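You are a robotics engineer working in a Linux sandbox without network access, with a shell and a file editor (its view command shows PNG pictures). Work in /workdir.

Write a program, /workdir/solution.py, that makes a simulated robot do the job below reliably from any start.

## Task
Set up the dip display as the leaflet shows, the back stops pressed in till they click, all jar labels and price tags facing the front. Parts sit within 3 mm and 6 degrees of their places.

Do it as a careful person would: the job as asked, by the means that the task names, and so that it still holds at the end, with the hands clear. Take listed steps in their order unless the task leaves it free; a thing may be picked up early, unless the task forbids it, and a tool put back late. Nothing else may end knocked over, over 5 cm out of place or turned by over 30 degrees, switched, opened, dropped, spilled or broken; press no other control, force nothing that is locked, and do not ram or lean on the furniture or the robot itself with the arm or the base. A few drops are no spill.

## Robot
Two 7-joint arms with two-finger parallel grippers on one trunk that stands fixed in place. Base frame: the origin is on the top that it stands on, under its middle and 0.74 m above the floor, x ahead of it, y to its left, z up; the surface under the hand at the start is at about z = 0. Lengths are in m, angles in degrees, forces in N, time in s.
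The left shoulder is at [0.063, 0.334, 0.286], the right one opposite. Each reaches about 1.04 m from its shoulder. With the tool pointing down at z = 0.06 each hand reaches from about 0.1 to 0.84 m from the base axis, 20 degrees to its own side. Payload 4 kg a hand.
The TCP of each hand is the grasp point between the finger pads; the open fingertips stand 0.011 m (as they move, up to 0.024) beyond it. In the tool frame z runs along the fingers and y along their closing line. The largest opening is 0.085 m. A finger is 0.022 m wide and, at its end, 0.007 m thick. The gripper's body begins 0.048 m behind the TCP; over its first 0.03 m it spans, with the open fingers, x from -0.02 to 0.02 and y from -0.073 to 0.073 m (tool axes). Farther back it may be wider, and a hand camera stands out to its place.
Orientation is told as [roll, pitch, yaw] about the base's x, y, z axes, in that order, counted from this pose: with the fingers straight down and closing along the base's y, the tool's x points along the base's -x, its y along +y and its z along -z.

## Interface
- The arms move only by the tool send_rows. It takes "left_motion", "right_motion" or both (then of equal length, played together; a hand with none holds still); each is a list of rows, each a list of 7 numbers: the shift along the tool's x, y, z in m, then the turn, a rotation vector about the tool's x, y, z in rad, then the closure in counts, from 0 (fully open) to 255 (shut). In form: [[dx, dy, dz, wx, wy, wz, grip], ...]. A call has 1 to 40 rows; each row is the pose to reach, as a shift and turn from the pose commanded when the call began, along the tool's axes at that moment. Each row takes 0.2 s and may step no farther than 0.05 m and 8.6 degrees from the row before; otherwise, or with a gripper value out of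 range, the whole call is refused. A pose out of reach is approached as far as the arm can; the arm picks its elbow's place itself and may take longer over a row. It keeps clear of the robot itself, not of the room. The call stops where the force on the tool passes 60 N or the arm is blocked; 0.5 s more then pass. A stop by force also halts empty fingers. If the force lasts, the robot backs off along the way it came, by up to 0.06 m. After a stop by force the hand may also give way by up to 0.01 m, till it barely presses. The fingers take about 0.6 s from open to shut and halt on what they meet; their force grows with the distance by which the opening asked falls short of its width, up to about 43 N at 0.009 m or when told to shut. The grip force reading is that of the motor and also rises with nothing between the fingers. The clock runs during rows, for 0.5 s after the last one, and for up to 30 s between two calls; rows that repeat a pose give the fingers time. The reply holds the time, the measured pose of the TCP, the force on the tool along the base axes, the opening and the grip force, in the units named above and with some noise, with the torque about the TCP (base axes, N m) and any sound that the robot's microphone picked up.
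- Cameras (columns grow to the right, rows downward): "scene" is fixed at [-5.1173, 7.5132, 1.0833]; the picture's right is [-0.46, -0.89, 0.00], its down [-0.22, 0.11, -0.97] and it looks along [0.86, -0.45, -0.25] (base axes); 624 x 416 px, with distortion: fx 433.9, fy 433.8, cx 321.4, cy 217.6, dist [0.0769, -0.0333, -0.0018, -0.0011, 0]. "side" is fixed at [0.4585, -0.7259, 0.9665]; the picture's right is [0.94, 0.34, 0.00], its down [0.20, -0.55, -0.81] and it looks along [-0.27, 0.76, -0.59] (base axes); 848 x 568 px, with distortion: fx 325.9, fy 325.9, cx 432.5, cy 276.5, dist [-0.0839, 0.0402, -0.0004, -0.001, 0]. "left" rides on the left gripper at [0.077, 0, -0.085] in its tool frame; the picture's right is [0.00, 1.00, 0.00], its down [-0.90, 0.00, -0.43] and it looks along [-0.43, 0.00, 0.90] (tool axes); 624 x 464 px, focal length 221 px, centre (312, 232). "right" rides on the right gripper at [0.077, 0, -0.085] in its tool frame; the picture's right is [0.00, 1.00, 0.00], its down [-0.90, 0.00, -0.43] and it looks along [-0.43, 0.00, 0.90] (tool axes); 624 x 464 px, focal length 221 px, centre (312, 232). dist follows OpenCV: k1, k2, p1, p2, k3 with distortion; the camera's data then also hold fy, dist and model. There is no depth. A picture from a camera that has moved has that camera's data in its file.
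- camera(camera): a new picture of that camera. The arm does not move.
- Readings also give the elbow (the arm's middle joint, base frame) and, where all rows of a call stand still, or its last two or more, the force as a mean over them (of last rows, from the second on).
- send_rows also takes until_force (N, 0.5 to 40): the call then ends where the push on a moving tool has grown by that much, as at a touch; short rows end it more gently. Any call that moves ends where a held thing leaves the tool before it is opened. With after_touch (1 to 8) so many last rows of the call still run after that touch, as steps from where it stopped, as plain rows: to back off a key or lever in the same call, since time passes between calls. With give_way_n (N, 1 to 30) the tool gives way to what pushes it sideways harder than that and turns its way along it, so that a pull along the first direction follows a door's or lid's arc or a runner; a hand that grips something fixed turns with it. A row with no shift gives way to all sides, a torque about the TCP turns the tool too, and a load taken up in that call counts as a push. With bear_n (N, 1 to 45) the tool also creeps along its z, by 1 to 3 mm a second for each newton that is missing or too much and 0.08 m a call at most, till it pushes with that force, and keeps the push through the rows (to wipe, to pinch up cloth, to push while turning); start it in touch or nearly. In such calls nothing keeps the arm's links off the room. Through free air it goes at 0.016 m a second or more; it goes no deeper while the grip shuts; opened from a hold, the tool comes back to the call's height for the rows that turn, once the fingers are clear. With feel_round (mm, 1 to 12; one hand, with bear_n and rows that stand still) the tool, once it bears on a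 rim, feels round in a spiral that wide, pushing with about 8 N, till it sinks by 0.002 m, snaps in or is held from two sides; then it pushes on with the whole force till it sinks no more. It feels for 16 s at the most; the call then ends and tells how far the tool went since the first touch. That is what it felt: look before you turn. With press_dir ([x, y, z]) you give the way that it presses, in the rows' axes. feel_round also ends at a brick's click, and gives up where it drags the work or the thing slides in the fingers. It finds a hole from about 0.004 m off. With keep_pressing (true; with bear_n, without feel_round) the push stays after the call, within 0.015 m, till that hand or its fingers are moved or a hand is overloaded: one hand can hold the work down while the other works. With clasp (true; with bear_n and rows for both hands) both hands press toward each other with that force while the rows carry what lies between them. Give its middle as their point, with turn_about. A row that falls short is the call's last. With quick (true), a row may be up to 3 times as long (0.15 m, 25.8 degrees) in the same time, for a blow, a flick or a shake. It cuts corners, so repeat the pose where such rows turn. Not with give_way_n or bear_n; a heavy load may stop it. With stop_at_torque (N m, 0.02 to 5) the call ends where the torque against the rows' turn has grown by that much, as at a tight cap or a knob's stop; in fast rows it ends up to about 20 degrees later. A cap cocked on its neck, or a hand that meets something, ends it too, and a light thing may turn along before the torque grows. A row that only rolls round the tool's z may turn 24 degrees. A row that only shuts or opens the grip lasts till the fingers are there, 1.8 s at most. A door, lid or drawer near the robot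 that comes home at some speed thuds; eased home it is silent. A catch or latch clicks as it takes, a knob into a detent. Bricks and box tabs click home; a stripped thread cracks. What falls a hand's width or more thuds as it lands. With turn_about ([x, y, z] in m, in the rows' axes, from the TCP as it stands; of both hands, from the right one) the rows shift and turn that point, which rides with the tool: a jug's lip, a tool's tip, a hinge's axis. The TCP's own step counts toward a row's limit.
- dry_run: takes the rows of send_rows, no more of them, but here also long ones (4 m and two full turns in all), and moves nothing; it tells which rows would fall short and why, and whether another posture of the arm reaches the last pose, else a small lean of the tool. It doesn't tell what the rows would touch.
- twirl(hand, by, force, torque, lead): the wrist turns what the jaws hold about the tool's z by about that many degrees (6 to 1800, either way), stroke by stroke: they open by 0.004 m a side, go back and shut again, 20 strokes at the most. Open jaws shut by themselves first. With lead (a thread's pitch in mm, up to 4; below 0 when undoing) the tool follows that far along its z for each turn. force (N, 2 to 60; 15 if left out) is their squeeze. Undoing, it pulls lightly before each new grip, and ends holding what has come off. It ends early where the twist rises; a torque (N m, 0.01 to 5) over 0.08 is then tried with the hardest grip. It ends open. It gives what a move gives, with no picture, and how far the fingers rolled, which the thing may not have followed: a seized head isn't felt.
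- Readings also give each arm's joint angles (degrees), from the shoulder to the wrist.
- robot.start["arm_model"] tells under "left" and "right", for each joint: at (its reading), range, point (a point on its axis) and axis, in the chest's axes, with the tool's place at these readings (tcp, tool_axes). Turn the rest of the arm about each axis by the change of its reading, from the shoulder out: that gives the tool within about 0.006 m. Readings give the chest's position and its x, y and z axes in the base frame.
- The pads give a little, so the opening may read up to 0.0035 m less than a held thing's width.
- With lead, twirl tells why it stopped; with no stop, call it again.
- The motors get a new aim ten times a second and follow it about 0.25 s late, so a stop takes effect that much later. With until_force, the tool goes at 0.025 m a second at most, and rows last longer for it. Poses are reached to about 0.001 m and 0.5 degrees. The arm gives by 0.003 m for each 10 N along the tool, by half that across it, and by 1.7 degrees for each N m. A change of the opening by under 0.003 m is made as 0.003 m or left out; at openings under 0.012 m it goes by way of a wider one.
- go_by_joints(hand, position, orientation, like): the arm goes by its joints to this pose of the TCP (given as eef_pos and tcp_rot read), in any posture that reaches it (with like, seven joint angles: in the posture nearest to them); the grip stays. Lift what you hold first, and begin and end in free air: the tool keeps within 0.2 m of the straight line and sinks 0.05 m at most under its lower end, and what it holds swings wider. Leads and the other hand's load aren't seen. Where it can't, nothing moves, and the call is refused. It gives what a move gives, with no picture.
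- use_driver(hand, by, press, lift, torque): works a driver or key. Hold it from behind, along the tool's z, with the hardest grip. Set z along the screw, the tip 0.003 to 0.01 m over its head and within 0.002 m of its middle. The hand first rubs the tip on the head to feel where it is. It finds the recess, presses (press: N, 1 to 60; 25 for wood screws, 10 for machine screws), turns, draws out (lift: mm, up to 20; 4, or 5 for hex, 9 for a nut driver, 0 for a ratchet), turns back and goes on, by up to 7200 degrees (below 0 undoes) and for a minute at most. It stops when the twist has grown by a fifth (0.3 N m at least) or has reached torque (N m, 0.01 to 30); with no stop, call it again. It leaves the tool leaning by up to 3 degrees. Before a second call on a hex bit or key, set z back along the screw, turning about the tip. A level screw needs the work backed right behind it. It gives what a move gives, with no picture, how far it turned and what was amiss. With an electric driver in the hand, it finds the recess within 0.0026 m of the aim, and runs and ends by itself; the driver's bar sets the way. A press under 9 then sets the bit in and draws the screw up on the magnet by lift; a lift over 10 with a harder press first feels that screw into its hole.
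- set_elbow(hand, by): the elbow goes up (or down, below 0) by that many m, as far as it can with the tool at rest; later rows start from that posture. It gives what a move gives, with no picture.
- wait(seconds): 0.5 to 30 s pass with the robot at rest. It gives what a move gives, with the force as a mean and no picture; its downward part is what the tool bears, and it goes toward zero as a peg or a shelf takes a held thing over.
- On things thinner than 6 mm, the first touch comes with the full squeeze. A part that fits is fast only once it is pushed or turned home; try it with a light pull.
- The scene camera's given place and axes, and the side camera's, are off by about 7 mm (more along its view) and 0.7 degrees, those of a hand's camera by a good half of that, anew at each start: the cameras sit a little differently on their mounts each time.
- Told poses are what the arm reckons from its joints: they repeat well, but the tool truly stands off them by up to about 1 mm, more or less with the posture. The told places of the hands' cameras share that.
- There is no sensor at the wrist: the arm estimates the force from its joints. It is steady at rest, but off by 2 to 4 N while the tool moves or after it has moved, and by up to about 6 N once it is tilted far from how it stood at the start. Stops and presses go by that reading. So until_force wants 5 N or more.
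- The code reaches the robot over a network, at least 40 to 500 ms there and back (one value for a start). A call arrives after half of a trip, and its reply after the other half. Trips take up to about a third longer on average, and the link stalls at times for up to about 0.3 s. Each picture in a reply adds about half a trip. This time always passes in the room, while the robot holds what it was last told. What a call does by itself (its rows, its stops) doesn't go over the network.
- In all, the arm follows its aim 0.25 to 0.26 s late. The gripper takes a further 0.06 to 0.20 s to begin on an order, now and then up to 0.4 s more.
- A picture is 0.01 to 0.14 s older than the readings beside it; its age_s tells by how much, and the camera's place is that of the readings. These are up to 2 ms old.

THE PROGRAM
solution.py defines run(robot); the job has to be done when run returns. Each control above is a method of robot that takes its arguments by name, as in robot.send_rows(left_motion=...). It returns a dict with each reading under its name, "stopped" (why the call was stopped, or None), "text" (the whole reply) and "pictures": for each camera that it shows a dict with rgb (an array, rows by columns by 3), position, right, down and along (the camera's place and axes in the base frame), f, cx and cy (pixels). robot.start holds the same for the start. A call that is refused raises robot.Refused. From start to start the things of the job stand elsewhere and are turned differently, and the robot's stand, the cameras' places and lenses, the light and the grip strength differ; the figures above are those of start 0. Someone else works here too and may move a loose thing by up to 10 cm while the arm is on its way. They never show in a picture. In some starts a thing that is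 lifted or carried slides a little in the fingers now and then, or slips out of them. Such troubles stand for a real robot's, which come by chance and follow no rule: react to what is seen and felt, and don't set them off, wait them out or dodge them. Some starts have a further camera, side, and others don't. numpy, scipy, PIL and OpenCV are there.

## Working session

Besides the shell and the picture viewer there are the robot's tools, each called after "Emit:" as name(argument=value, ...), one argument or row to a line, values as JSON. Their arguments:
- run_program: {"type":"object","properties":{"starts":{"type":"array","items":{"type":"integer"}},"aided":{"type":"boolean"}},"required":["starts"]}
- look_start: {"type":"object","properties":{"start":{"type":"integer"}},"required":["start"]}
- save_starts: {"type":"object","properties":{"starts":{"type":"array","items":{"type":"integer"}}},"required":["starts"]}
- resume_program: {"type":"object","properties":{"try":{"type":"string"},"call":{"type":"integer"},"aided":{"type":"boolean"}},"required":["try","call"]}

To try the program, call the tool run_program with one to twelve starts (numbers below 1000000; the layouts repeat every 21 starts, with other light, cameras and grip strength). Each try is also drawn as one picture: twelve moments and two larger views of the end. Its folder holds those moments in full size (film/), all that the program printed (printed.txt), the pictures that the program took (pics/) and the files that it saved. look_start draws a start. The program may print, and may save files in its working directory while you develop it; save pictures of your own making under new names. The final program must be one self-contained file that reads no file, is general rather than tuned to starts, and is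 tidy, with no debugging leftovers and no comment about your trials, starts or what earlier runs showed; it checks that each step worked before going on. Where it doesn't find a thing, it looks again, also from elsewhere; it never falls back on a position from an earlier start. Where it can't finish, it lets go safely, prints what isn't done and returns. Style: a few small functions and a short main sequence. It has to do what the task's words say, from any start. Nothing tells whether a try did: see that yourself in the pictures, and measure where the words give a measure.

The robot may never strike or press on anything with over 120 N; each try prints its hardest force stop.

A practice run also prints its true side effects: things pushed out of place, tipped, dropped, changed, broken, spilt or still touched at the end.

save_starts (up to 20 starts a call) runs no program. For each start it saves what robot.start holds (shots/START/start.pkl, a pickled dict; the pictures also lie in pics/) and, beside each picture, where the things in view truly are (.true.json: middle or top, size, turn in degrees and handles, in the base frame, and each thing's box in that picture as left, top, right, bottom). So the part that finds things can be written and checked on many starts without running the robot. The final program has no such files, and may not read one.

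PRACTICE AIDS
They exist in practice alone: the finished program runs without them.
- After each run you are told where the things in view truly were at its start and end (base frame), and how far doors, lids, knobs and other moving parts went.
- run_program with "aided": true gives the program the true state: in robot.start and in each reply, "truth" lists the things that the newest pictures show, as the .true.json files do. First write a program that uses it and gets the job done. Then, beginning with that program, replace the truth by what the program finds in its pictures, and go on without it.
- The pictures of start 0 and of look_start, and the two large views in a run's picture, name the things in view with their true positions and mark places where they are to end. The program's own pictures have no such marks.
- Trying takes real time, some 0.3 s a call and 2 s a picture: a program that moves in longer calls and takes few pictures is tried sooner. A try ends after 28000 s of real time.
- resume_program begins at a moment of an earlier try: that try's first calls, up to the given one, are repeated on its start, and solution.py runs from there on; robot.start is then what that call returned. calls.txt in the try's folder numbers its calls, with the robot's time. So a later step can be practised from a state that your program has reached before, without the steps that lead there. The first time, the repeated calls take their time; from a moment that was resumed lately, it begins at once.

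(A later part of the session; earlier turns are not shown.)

```bash
cd /workdir && ls && wc -l src/*.py && cat src/a_geom.py src/b_arm.py
```

```text
__pycache__
all_runs.txt
built.py
c_see_hue.py
cases.py
corner.pkl
dev.py
e1.py
e2.py
e3.py
e4.py
e5.py
e6.py
e7.py
e8.py
ed.py
edge.py
fitbase.py
fmt.sh
kin.py
labels.npy
labels.pkl
lg.sh
lib0.py
m1.png
m2.png
m_new.png
m_old.png
meas1.py
meas2.py
mk.py
mkres.py
mount0R.pkl
o1.txt
o2.txt
pics
runs
shots
solution.py
src
src_bak1
src_bak2
src_bak3
src_bak4
src_bak5
start0
t1.py
t10.py
t11.py
t12.py
t13.py
t14.py
t15.py
t16.py
t17.py
t18.py
t19.py
t2.py
t20.py
t21.py
t22.py
t23.py
t24.py
t25.py
t26.py
t27.py
t28.py
t29.py
t3.py
t30.py
t31.py
t32.py
t33.py
t34.py
t35.py
t36.py
t37.py
t38.py
t39.py
t4.py
t40.py
t41.py
t42.py
t43.py
t44.py
t45.py
t46.py
t47.py
t48.py
t49.py
t5.py
t50.py
t51.py
t52.py
t53.py
t54.py
t55.py
t56.py
t58.py
t59.py
t6.py
t60.py
t61.py
t62.py
t63.py
t64.py
t65.py
t66.py
t67.py
t68.py
t69.py
t7.py
t70.py
t8.py
t9.py
tail_collect.py
tail_drop.py
tail_feel.py
tail_flag.py
tail_guard.py
tail_inject.py
tail_log.py
tail_res.py
tail_survey.py
tools.py
tx.sh
worlds.pkl
  341 src/a_geom.py
  253 src/b_arm.py
  387 src/c_see.py
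  230 src/d_plan.py
  158 src/e_room.py
   50 src/e_s_find.py
  335 src/f_work.py
 1754 total
import collections
import contextlib
import functools
import itertools

import cv2
import numpy as np
from scipy.ndimage import maximum_filter
from scipy.optimize import least_squares, minimize
from scipy.spatial import ConvexHull
from scipy.spatial.transform import Rotation

MM = 0.001
X, Y, Z = np.eye(3)
inv = np.linalg.inv


class Trouble(Exception):
    """A step did not work."""


class Lost(Trouble):
    """A part is not where it was believed to be."""

    def __init__(self, part, how):
        super().__init__(f'the {part} {how}')
        self.part = part


# ---------------------------------------------------------------- poses

def pose(place=(0, 0, 0), turn=(0, 0, 0)):
    """4 x 4 pose from a place and a rotation matrix, or a rotation vector in degrees."""
    out = np.eye(4)
    out[:3, :3] = turn if np.ndim(turn) == 2 else cv2.Rodrigues(np.radians(np.array(turn, float)))[0]
    out[:3, 3] = place
    return out


def apply(a, points):
    return np.asarray(points) @ a[:3, :3].T + a[:3, 3]


def shifted(a, by):
    return pose(a[:3, 3] + by, a[:3, :3])


def twist(a):
    """Shift and rotation vector (rad) of a pose."""
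    return np.r_[a[:3, 3], cv2.Rodrigues(a[:3, :3].copy())[0].ravel()]


def untwist(six):
    return pose(six[:3], np.degrees(six[3:]))


def at_mm(x, y, z, yaw=0):
    return pose(np.array([x, y, z]) * MM, Z * yaw)


def apart(a, b):
    """Distance and angle (degrees) between two poses."""
    six = twist(inv(a) @ b)
    return np.linalg.norm(six[:3]), np.degrees(np.linalg.norm(six[3:]))


def unit(v):
    return v / np.linalg.norm(v, axis=-1, keepdims=True)


def heading(degrees):
    return np.array([np.cos(np.radians(degrees)), np.sin(np.radians(degrees)), 0])


def angle(a, b):
    return np.degrees(np.arccos(max(-1, min(1, a @ b / np.sqrt((a @ a) * (b @ b))))))


def frame(place, z, y):
    """The pose with this z axis and its y axis as near to `y` as can be."""
    z = unit(z)
    x = unit(np.cross(y, z))
    return pose(place, np.stack([x, np.cross(z, x), z], 1))


def yaw_of(a):
    return np.degrees(np.arctan2(a[1, 0], a[0, 0]))


# ---------------------------------------------------------------- shapes (mm; x to the back, z up)

TINTS = dict(table=(186, 178, 166), grey=(150, 157, 164), hole=(25, 25, 25), wood=(182, 138, 84),
             white=(222, 218, 212), black=(48, 46, 46), blue=(160, 180, 192), rail=(190, 50, 42), groove=(70, 10, 8),
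             red=(205, 58, 48), yellow=(222, 176, 70), green=(72, 150, 84), label=(215, 200, 175))
FILLINGS = dict(red=(110, 30, 22), yellow=(165, 115, 55), green=(60, 72, 28))
LANES = dict(red=68, yellow=0, green=-68)


class Solid:
    """A convex piece: its planes and points along its edges. One without a tint only blocks the view."""

    def __init__(self, corners, tint=None, spacing=4):
        corners = np.array(corners, float) * MM
        self.crisp = isinstance(tint, str) and tint != 'table'
        hull = ConvexHull(corners)
        _, first, face = np.unique(hull.equations.round(6) + 0.0, axis=0, return_index=True, return_inverse=True)
        self.planes = hull.equations[first]
        self.tint = np.array(TINTS.get(tint, tint) if tint else [np.nan] * 3, float)
        self.corners = corners[hull.vertices]
        points, along, faces = [], [], []
        for i, k in itertools.product(range(len(face)), range(3)):
            if face[i] < face[hull.neighbors[i, k]]:
                a, b = corners[np.delete(hull.simplices[i], k)]
                n = max(2, round(np.linalg.norm(b - a) / MM / spacing))
                points += [a + (b - a) * (j + 0.5) / n for j in range(n)]
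                along += [unit(b - a)] * n
                faces += [(face[i], face[hull.neighbors[i, k]])] * n
        self.points, self.along, self.faces = np.array(points), np.array(along), np.array(faces)


def span(size):
    return (-size, size) if np.isscalar(size) else size


def box(x, y, z, tint=None, spacing=4):
    """A box over three ranges; a single number stands for plus and minus that."""
    return Solid(list(itertools.product(span(x), span(y), span(z))), tint, spacing)


def slab(outline, half, tint):
    """An outline in x and z, as thick as 2 * half along y."""
    return Solid([(x, y, z) for x, z in outline for y in (-half, half)], tint)


def turned(profile, tint=None, sides=24, spacing=4):
    """A round solid from (radius, z) pairs."""
    return Solid([heading(360 * k / sides) * r + Z * z for r, z in profile for k in range(sides)], tint, spacing)


def slot(x, y, top, dx, dy, tint='hole'):
    return box((x - dx, x + dx), (y - dy, y + dy), (top - 0.5, top + 0.02), tint, 3)


@functools.cache
def shape(kind, colour=None):
    if kind == 'divider':
        outline = [(s * x, z) for s in (-1, 1) for x, z in ((80, 12), (80, 38), (76, 48), (66, 52))]
        return [slab(outline, 2, 'white')] + [box((x - 10, x + 10), 2, (0, 12), 'white') for x in (-55, 55)]
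    if kind == 'stop':
        return [box((-16, -13), 21.8, (12, 62), 'black', 3), box((-13, 15.5), 14, (12, 17), 'black', 3),
                slab([(-13, 17), (14, 17), (2, 56), (-13, 56)], 6, 'black'), box(8, 5, (0, 12), 'black', 3)]
    if kind == 'fence':
        return [box(2, 104, (0, 34), 'blue')]
    if kind == 'tag':
        return [box(4.5, 28, (0, 42), colour, 3), box((-4.6, -4.5), 24.5, (14, 36), 'white', 3)]
    if kind == 'flag':
        return [box(2, 40, (105, 155), 'yellow'), box(2.3, 6, (0, 105), 'white')]
    if kind == 'jar':
        return [turned([(23, 60), (23, 74)], colour),
                turned([(25, 0), (27, 3), (27, 50), (21, 60)], FILLINGS[colour])]
    if kind == 'base':
        return ([box(96, 120, (0, 20), 'grey', 6), box((-125, -96), 120, (0, 15), 'rail', 6),
                 slot(-87, 0, 20, 2.2, 104.2), slot(80, 0, 20, 2.6, 6.1)]
                + [slot(x, y, 20, 10.2, 2.2) for x in (-55, 55) for y in (-102, -34, 34, 102)]
                + [slot(47, y, 20, 8.2, 5.2) for y in (-68, 0, 68)]
                + [slot(-114, y, 15, 4.9, 28.4, 'groove') for y in (-68, 0, 68)]
                + [box(12, y, (0, 5)) for y in ((120, 142), (-142, -120))])
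    if kind == 'rack':
        return [box(115, 90, (0, 20), 'wood', 6)]
    if kind == 'board':
        return [box(55, 130, (0, 18), 'wood', 6)]
    if kind == 'table':
        return [box((-380, 460), 645, (-30, 0), 'table', 500)]
    if kind == 'backdrop':
        leaflet = [(200, 0), (460, 0), (460, 290), (335, 290)]
        return [box((245, 460), 900, (0, 135), 'table', 500), box((450, 500), 900, (0, 900), 'table', 500),
                Solid([(x, y, z) for x, z in leaflet for y in (-260, 260)], 'table', 500)]
    if kind == 'unknown':
        return [box(900, 1200, (0, 165), None, 900)]
    if kind == 'jar height':
        return [box(900, 1200, (0, 74), None, 900)]
    if kind == 'trunk':
        mast = [(x + a, b, z) for x, z in ((0, 0), (-170, 800)) for a in (-40, 30) for b in (-25, 25)]
        return [turned([(58, 0), (58, 50)], None, 12, 20), Solid(mast, None, 20)]
    if kind == 'column':
        return [turned([(radius, low), (radius, 55)], None, 36, 60) for radius, low in ((58, -286), (62, -60))]
    if kind == 'link':
        return [turned([(50, -40), (50, 420)], None, 8, 30)]
    raise KeyError(kind)


def knuckle(gap):
    """Place (y, z in mm) of the joint behind a finger pad at this opening."""
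    y = gap / MM / 2 + 7.5
    return y, np.sqrt(57.5 ** 2 - (y - 13.2) ** 2) - 77.3


def tip(gap):
    """How far the fingertips stand beyond the TCP."""
    return (knuckle(gap)[1] + 44.5) * MM


@functools.cache
def gripper(gap_mm):
    """The gripper's solids in the tool frame, the two pads first."""
    y, z = knuckle(gap_mm * MM)
    swing = np.arctan2(37, 44) - np.arctan2(y - 13.2, z + 77.3) - np.arctan2(6.1, 31.5)
    crank = 30.6 + 32.1 * np.cos(swing), 32.1 * np.sin(swing) - 83.3

    def link(side, *joints):
        return Solid([(s * half, side * (a + r * np.cos(t)), b + r * np.sin(t)) for (a, b), r, half in joints
                      for s in (-1, 1) for t in np.arange(8) * np.pi / 4])

    def block(side, half, ys, zs):
        return box(half, sorted(side * (y + v) for v in ys), [z + v for v in zs])

    solids = [block(s, 11, (-7.5, -1), (7, 44.5)) for s in (-1, 1)]
    for s in (-1, 1):
        solids += [block(s, 7.5, (-1, 5.5), (0, 38.5)),
                   link(s, ((y, z), 6, 13.5), ((y + 18, z - 6.5), 6, 13.5)),
                   link(s, ((y + 18, z - 6.5), 6, 13.5), (crank, 7, 13.5)),
                   link(s, ((y, z), 6, 14.5), ((13.2, -77.3), 7, 19.5)),
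                   link(s, (crank, 7, 13.5), ((30.6, -83.3), 9, 13.5))]
    palm = [(a * x, b * v, w) for x, v, w in ((12, 20, -48), (30, 42, -80), (38, 42, -105), (38, 42, -142))
            for a in (-1, 1) for b in (-1, 1)]
    return solids + [Solid(palm, spacing=8), box((-54, -30), 20, (-128, -84), spacing=8),
                     box((30, 80), 42, (-185, -135), spacing=10), turned([(46, -310), (42, -142)], None, 8, 15),
                     Solid([(x, v, w) for x, w in ((40, -130), (40, -110), (62, -90), (88, -79), (99, -102), (80, -122))
                            for v in (-22, 22)], spacing=8)]


class Body:
    """A thing in the room: its solids, where it is believed to be, and the holder that it stands in."""

    def __init__(self, kind, where, colour=None, solids=None):
        self.kind, self.pose, self.colour = kind, where, colour
        self.solids = solids or shape(kind, colour)
        self.holder = self.seat = None
        self.label = np.zeros((5, 360))

    def __str__(self):
        return f'{self.colour} {self.kind}' if self.colour else self.kind

    def at(self, where):
        return Body(self.kind, where, self.colour, self.solids)

    def plain(self):
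        """A copy of it without its white label or pole."""
        return Body(self.kind, self.pose, self.colour, self.solids[:1] if self.kind in ('tag', 'flag') else self.solids)

    def moved(self, shift, turn=(0, 0, 0)):
        """A copy of it, shifted and turned about its middle."""
        return self.at(pose(self.middle + shift, turn) @ shifted(self.pose, -self.middle))

    @property
    def upright(self):
        return self.pose[2, 2] > 0.99

    @property
    def size(self):
        return np.ptp(np.vstack([solid.corners for solid in self.solids]), axis=0)

    @property
    def middle(self):
        corners = np.vstack([solid.corners for solid in self.solids])
        return apply(self.pose, (corners.min(0) + corners.max(0)) / 2)

    def rests(self):
        """The ways in which it can stand or lie on a level top, about the origin; upright first."""
        turns = (Z * 0, Y * 90, X * 180) + (() if self.kind == 'jar' else (-Y * 90, X * 90, -X * 90))
        scenes = [Scene([self.at(pose(turn=turn))]) for turn in turns]
        return [pose(-(s.low.min(0) + s.high.max(0) * [1, 1, 0]) * [0.5, 0.5, 1], turn) for s, turn in zip(scenes, turns)]


# The leaflet's steps: the parts as they are to sit on the base.
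STEPS = [[Body('divider', at_mm(0, y, 8)) for y in (-102, -34, 34, 102)],
         [Body('stop', at_mm(47, y, 8)) for y in LANES.values()],
         [Body('fence', at_mm(-87, 0, 6))],
         [Body('jar', at_mm(1.5, y, 20), colour) for colour, y in LANES.items()],
         [Body('jar', at_mm(-55.5, y, 20), colour) for colour, y in LANES.items()],
         [Body('tag', at_mm(-114, y, 5), colour) for colour, y in LANES.items()],
         [Body('flag', at_mm(80, 0, 5))]]
SEATS = dict(base=sum(STEPS, []),
             rack=[Body('divider', at_mm(0, y, 8)) for y in (-72, -36, 0, 36)] + [Body('fence', at_mm(0, 72, 6, 90))],
             board=[Body('stop', at_mm(30, y, 6)) for y in (85, 10, -65)] + [Body('flag', at_mm(30, -115, 5, 90))]
             + [Body('tag', at_mm(-35, y, 5), colour) for colour, y in zip(LANES, (85, 10, -65))])


class Scene:
    """The solids of some bodies in the base frame, for clearances and lines of sight."""

    def __init__(self, bodies):
        self.solids = [s for b in bodies for s in b.solids]
        poses = [b.pose for b in bodies for _ in b.solids]
        self.planes = [s.planes @ inv(p) for s, p in zip(self.solids, poses)]
        corners = [apply(p, s.corners) for s, p in zip(self.solids, poses)]
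        self.low, self.high = np.array([c.min(0) for c in corners]), np.array([c.max(0) for c in corners])
        self.owners = [b for b in bodies for _ in b.solids]
        self.skin = np.vstack(corners + [apply(p, s.points) for s, p in zip(self.solids, poses)])

    def distance(self, points, most):
        """The least distance of the points from any solid, capped at `most`."""
        near = ((self.low < points.max(0) + most) & (self.high > points.min(0) - most)).all(1)
        for i in np.flatnonzero(near):
            close = points[((points > self.low[i] - most) & (points < self.high[i] + most)).all(1)]
            if len(close):
                most = min(most, (close @ self.planes[i][:, :3].T + self.planes[i][:, 3]).max(1).min())
            if most < -0.004:
                break
        return most

    def clearance(self, moving, where, most=0.02):
        """The gap between these solids and those of another scene at a pose, capped at `most`."""
        skin = apply(where, moving.skin)
        most = self.distance(skin, most)
        near = self.skin[((self.skin > skin.min(0) - most) & (self.skin < skin.max(0) + most)).all(1)]
        return moving.distance(apply(inv(where), near), most) if len(near) and most > -0.004 else most

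    def cast(self, eye, rays, skip=None):
        """For unit rays: distance to the first solid met, its index and its shaded tint."""
        depth, hit, tints = np.full(len(rays), np.inf), np.full(len(rays), -1), np.full((len(rays), 3), np.nan)
        middle, radius = (self.low + self.high) / 2 - eye, np.linalg.norm(self.high - self.low, axis=1) / 2
        within = (rays @ middle.T) ** 2 >= (middle ** 2).sum(1) - radius ** 2
        if skip is not None:
            within[np.arange(len(rays)), skip] = False
        for i in np.flatnonzero(within.any(0)):
            rows, planes = np.flatnonzero(within[:, i]), self.planes[i]
            slope = rays[rows] @ planes[:, :3].T + 1e-12
            t = -(planes[:, :3] @ eye + planes[:, 3]) / slope
            entry = np.where(slope < 0, t, -np.inf)
            first = entry.max(1)
            met = (first < np.where(slope > 0, t, np.inf).min(1)) & (first > 0.01) & (first < depth[rows])
            rows = rows[met]
            depth[rows], hit[rows] = first[met], i
            tints[rows] = shaded(self.solids[i].tint, planes[entry.argmax(1)[met], :3])
        return depth, hit, tints


def shaded(tint, normals):
    """The light comes from above: faces that look up are the brightest."""
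    return tint * (0.72 + 0.28 * normals[..., 2:3])


# ---------------------------------------------------------------- arms

DOWN = np.diag([1., -1, -1])
LENS = frame([0.077, 0, -0.085], np.array([-0.4307, 0, 0.9025]), np.array([-0.9025, 0, -0.4307]))
WIDEST = 0.085
SLIDE = dict(divider=0.03, fence=0.017, stop=0.028, jar=0.013, tag=0.012, flag=0.035)  # till a part leaves the pads


@functools.cache
def bare_hand(gap_mm):
    return Scene([Body('hand', pose(), solids=gripper(gap_mm))])


def line(start, goal, step=0.04):
    """Poses along the straight way to a goal, as far apart as rows may be."""
    far, turn = apart(start, goal)
    n = int(np.ceil(max(far / step, turn / 8) - 1e-6))
    return [start @ untwist(twist(inv(start) @ goal) * k / n) for k in range(1, n + 1)]


class Arm:
    """One arm: its readings, what it can reach, and its moves."""

    def __init__(self, robot, name):
        model = robot.start['arm_model'][name]
        points = np.vstack([model['point'], model['tcp']]) + robot.start['chest position']
        self.robot, self.name, self.sense = robot, name, np.sign(model['axis'][0][2])
        self.shoulder = np.r_[points[0, :2], points[1, 2]]
        self.upper, self.fore, self.length = (np.linalg.norm(points[i] - points[i + 2]) for i in (1, 3, 5))
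        self.rest = self.unchart([110 * np.sign(self.shoulder[1]), 0.36, 0.34, 0, 0, 0])
        self.mount, self.gain = np.eye(4), np.ones(3, np.float32)
        self.closure, self.clicked = 0, False
        self.held = self.grasp = self.width = None
        self.read(robot.start)

    def read(self, reply):
        turn = Rotation.from_euler('xyz', reply[f'{self.name}_tcp_rot'], degrees=True).as_matrix()
        self.pose = pose(reply[f'{self.name}_eef_pos'], turn @ np.diag([-1., 1, -1]))
        self.gap, self.joints = reply[f'{self.name}_finger_gap'], reply[f'{self.name}_joint angles']
        self.force, self.elbow = np.array(reply[f'{self.name}_ft_force']), np.array(reply[f'{self.name}_elbow'])
        self.clicked = self.clicked or any(sound in reply['text'] for sound in ('snap', 'click'))
        if self.held:
            self.held.pose = self.pose @ inv(self.grasp)
            if self.gap < 0.4 * self.width or 'left the tool' in reply['text']:
                part, self.held = self.held, None
                raise Lost(part, 'has slipped out of the fingers')
        return reply

    @property
    def idle(self):
        return apart(self.pose, self.rest)[0] < 0.02

    def wrist(self, tools):
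        return tools[..., :3, 3] - self.length * tools[..., :3, 2]

    def bodies(self):
        """The hand and the two long links, as they stand now."""
        links = [Body('link', frame(a, b - a, np.cross(b - a, [0.1, 0.2, 1])))
                 for a, b in ((self.shoulder, self.elbow), (self.elbow, self.wrist(self.pose)))]
        return [Body('hand', self.pose, solids=gripper(round(self.gap / MM)))] + links

    def load(self, gap):
        """The hand at its opening and another, with what it holds and as far down as that may slide; tool frame."""
        bodies = [Body('hand', pose(), solids=gripper(round(g / MM))) for g in {self.gap, gap} - {None}]
        if self.held:
            bodies += [self.held.at(inv(self.pose) @ shifted(self.held.pose, -Z * by)) for by in (0, SLIDE[self.held.kind])]
        return Scene(bodies)

    def chart(self, tool):
        """A tool pose as the wrist's bearing and distance, the TCP's height, and the tool's lean and spin."""
        out = self.wrist(tool) - self.shoulder
        bearing = np.degrees(np.arctan2(out[1], out[0]))
        local = pose(turn=-Z * bearing) @ tool
        lean = np.cross(-Z, local[:3, 2])
        lean *= angle(-Z, local[:3, 2]) / max(np.linalg.norm(lean), 1e-9)
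        return np.array([bearing, np.hypot(*out[:2]), tool[2, 3], *lean[:2], yaw_of(pose(turn=-lean) @ local)])

    def unchart(self, chart):
        bearing, radius, height, lean_x, lean_y, spin = chart
        tool = pose(turn=Z * bearing) @ pose(turn=[lean_x, lean_y, 0]) @ pose(turn=Z * spin) @ pose(turn=DOWN)
        tool[:3, 3] = self.shoulder + heading(bearing) * radius + self.length * tool[:3, 2]
        tool[2, 3] = height
        return tool

    def posture(self, tools):
        """Joint angles for one tool pose or many, with the elbow up; nan where it is too near or too far."""
        out = self.wrist(tools) - self.shoulder
        far = np.linalg.norm(out, axis=-1)
        far = np.where((far > 0.25) & (far < 0.72), far, np.nan)
        bend = np.arccos((far ** 2 - self.upper ** 2 - self.fore ** 2) / (2 * self.upper * self.fore))
        lift = np.arccos((far ** 2 + self.upper ** 2 - self.fore ** 2) / (2 * self.upper * far))
        bearing, tilt = np.arctan2(out[..., 1], out[..., 0]), np.arccos(out[..., 2] / far) - lift
        forearm = Rotation.from_euler('zy', -np.stack([bearing, np.nan_to_num(tilt + bend)], -1)).as_matrix()
        hand = forearm @ tools[..., :3, :3]
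        roll, spin = np.arctan2(hand[..., 1, 2], hand[..., 0, 2]), np.arctan2(-hand[..., 2, 1], hand[..., 2, 0])
        flex = np.arccos(hand[..., 2, 2].clip(-1, 1))
        return np.degrees([self.sense * bearing, tilt, 0 * far, bend, -self.sense * roll, flex, -self.sense * spin])

    def elbow_for(self, tool):
        bearing, tilt = self.posture(tool)[:2]
        cos, sin, _ = heading(tilt)
        return self.shoulder + self.upper * (sin * heading(self.sense * bearing) + cos * Z)

    def strain(self, tools):
        """How awkward tool poses are: about 0 if easy, inf if out of reach."""
        joints = self.posture(tools)
        bend, roll, flex, spin = np.abs(joints[3:])
        yaw = np.degrees(np.arctan2(tools[..., 1, 0] + tools[..., 0, 1], tools[..., 0, 0] - tools[..., 1, 1]))
        wound = np.abs((yaw - self.sense * joints[0] + 180) % 360 - 180)
        over = np.array([(bend - 125) / 18.7, (42 - bend) / 20, (flex - 95) / 17, (30 - flex) / 30, (roll - 60) / 60,
                         (spin - 125) / 42, (wound - 125) / 42]).clip(0)
        return np.where(over.max(0) <= 1, (over ** 2).sum(0) + (80 - bend).clip(0) / 100, np.inf)

    def links_clear(self, tool, scene):
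        """Whether the elbow and the forearm keep off the scene."""
        elbow = self.elbow_for(tool)
        return np.isnan(elbow).any() or scene.distance(np.linspace(elbow, self.wrist(tool), 8), 0.07) > 0.06

    def rows(self, path):
        """Rows along a path; their turns go on past half a turn."""
        rows, turn = [], np.zeros(3)
        for six in (twist(inv(self.pose) @ p) for p in path):
            turns = six[3:], six[3:] - 2 * np.pi * unit(six[3:] + 1e-12)
            turn = min(turns, key=lambda t: np.linalg.norm(t - turn))
            rows.append([*six[:3].tolist(), *turn.tolist(), self.closure])
        return rows

    def can_follow(self, path):
        reply = self.robot.dry_run(**{f'{self.name}_motion': self.rows(path)})
        return 'fall short' not in reply['text']

    def send(self, path, **options):
        return self.read(self.robot.send_rows(**{f'{self.name}_motion': self.rows(path)}, **options))

    def move(self, goal, step=0.04):
        self.follow(line(self.pose, goal, step))

    def attempt(self, path, slack=0.008, **options):
        """Follow a path as far as the arm can; whether it got through. It doesn't keep pushing on what held it back."""
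        reply = self.send(path, **options)
        far, turn = apart(self.pose, path[-1])
        if not reply['stopped'] and 'out of reach' not in reply['text'] and slack < far < 0.02:
            self.nudge((self.pose - path[-1])[:3, 3])
        return not reply['stopped'] and far <= slack and turn <= 3

    def follow(self, path):
        for first in range(0, len(path), 20):
            if not self.attempt(path[first:first + 20]):
                raise Trouble(f'the {self.name} hand did not get through')

    def settle(self, goal):
        """Move to a goal and take out what the arm falls short."""
        for _ in range(3):
            self.move(goal)
            far, turn = apart(self.pose, goal)
            if far < 0.00025 and turn < 0.2:
                break

    def nudge(self, by):
        """Shift the commanded pose, which differs from the measured one while the tool bears on something."""
        return self.send(line(self.pose, shifted(self.pose, by)) or [self.pose])

    def probe(self, goal, force):
        """Go slowly toward a goal till the tool meets this force; how far short it ended."""
        self.attempt(line(self.pose, goal, max(0.005, apart(self.pose, goal)[0] / 39)) or [goal], 0.002, until_force=force)
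        return apart(self.pose, goal)[0]

    def feel(self, reach):
        """Bear down lightly and feel round for a slot, this many mm wide; whether the held part is in one."""
        reply = self.send([self.pose] * 3, bear_n=9, feel_round=reach, press_dir=(-self.pose[2, :3]).tolist())
        return 'it sank' in (reply['stopped'] or '')

    def fingers(self, gap):
        closure = self.closure if gap is None else int(np.clip(round(255 * (1 - gap / WIDEST)), 0, 255))
        if closure != self.closure:
            self.closure = closure
            self.send([self.pose] * 2)

    def raise_elbow(self):
        """Plans count on the elbow being up, and rows let it wander."""
        sag = self.elbow_for(self.pose)[2] - self.elbow[2]
        if sag > 0.015:
            self.read(self.robot.set_elbow(hand=self.name, by=float(sag)))

    def arc(self, start, goal, bulge):
        """Poses from start to goal round the shoulder, turning the way that the last joint allows."""
        a, b = self.chart(start), self.chart(goal)
        wound = self.sense * (self.joints[6] + self.joints[4] * np.cos(np.radians(self.joints[5])))
        a[5] += 360 * round((wound - a[5]) / 360)

        def poses(n):
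            return [self.unchart(a + (b - a) * t + np.eye(6)[1] * bulge * 4 * t * (1 - t))
                    for t in np.linspace(0, 1, n + 1)]

        longest = max(max(apart(p, q) / np.array([0.035, 7])) for p, q in itertools.pairwise(poses(8)))
        return poses(int(8 * longest) + 1)

    def raised(self, tool, height, slant, load, things):
        """A tool pose lifted to a height and drawn away from a near shoulder by a share of that, if things leave room."""
        away = (tool[:3, 3] - np.abs(self.shoulder) * [1, np.sign(tool[1, 3]), 1]) * [1, 1, 0]
        above = shifted(tool, Z * max(0, height - tool[2, 3]))
        aside = shifted(above, slant * unit(away) * (above - tool)[2, 3])
        if not slant or np.linalg.norm(away) > 0.25:
            return above
        least = things.clearance(load, tool, 0.004) - MM
        return aside if all(things.clearance(load, p, 0.004) > least for p in line(tool, aside, 0.015)) else above

    def travel(self, goal, gap, things, guard, robot):
        """Rise, set the fingers, cross at the least height that clears things, guard and robot, and come down."""
        self.raise_elbow()
        if apart(self.pose, goal)[0] < 0.012 and apart(self.pose, goal)[1] < 5:
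            self.move(goal)
            return self.fingers(gap)
        load, things, below, robot = self.load(gap), Scene(things), Scene(things + [guard]), Scene(robot)
        near = min(robot.clearance(load, p, 0.01) for p in (self.pose, goal)) - 0.002
        for bulge, slant in ((0, 0), (0, 0.5), (-0.07, 0), (0.07, 0), (0.07, 0.5), (0, 1), (0.07, 1)):
            for height in min(self.pose[2, 3], goal[2, 3]) + np.r_[0:0.2:0.02, 0.2:0.31:0.05]:
                start, end = (self.raised(p, height, slant, load, things) for p in (self.pose, goal))
                path = self.arc(start, end, bulge)
                if all(below.clearance(load, p) > 0.015 and robot.clearance(load, p, 0.01) > near
                       and self.links_clear(p, below) for p in path):
                    if self.can_follow(path[::len(path) // 30 + 1] + [end, goal]):
                        self.move(start)
                        self.fingers(gap)
                        self.follow(path[1:])
                        return self.descend(goal)
                    break
        return self.swing(goal, gap, load, things)

    def swing(self, goal, gap, load, things):
        """Change the arm's posture high above the table, then come down to the goal."""
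        high = 0.36 if self.held else 0.3
        starts = [self.raised(self.pose, high - less, slant, load, things) for less in (0.06, 0.1) for slant in (0, 0.5, 1)]
        self.attempt(line(self.pose, next((p for p in starts if self.can_follow([p])), starts[0])) or [self.pose])
        self.fingers(gap)
        ends = (self.raised(goal, height, slant, load, things) for height in (high, 0.25, 0.2) for slant in (0, 0.5))
        for end in (p for p in ends if np.isfinite(self.posture(p)).all()):
            turn = Rotation.from_matrix(end[:3, :3] @ np.diag([-1., 1, -1])).as_euler('xyz', degrees=True)
            with contextlib.suppress(self.robot.Refused):
                self.read(self.robot.go_by_joints(hand=self.name, position=end[:3, 3].tolist(),
                                                  orientation=turn.tolist(), like=self.posture(end).tolist()))
                return self.descend(goal)
        raise Trouble(f'the {self.name} hand finds no way')

    def descend(self, goal):
        """Come down to a goal; slowly among the things, or with a part in hand, which may hang lower than it did."""
        if not self.held and self.pose[2, 3] > max(0.131, goal[2, 3] + MM):
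            share = min(1, (self.pose[2, 3] - 0.13) / (self.pose - goal)[2, 3])
            self.move(shifted(goal, (1 - share) * (self.pose - goal)[:3, 3]))
        if self.pose[2, 3] > goal[2, 3] + 0.002 and self.probe(goal, 12) > 0.008 and not self.held:
            raise Trouble(f'something is in the way of the {self.name} hand')
```

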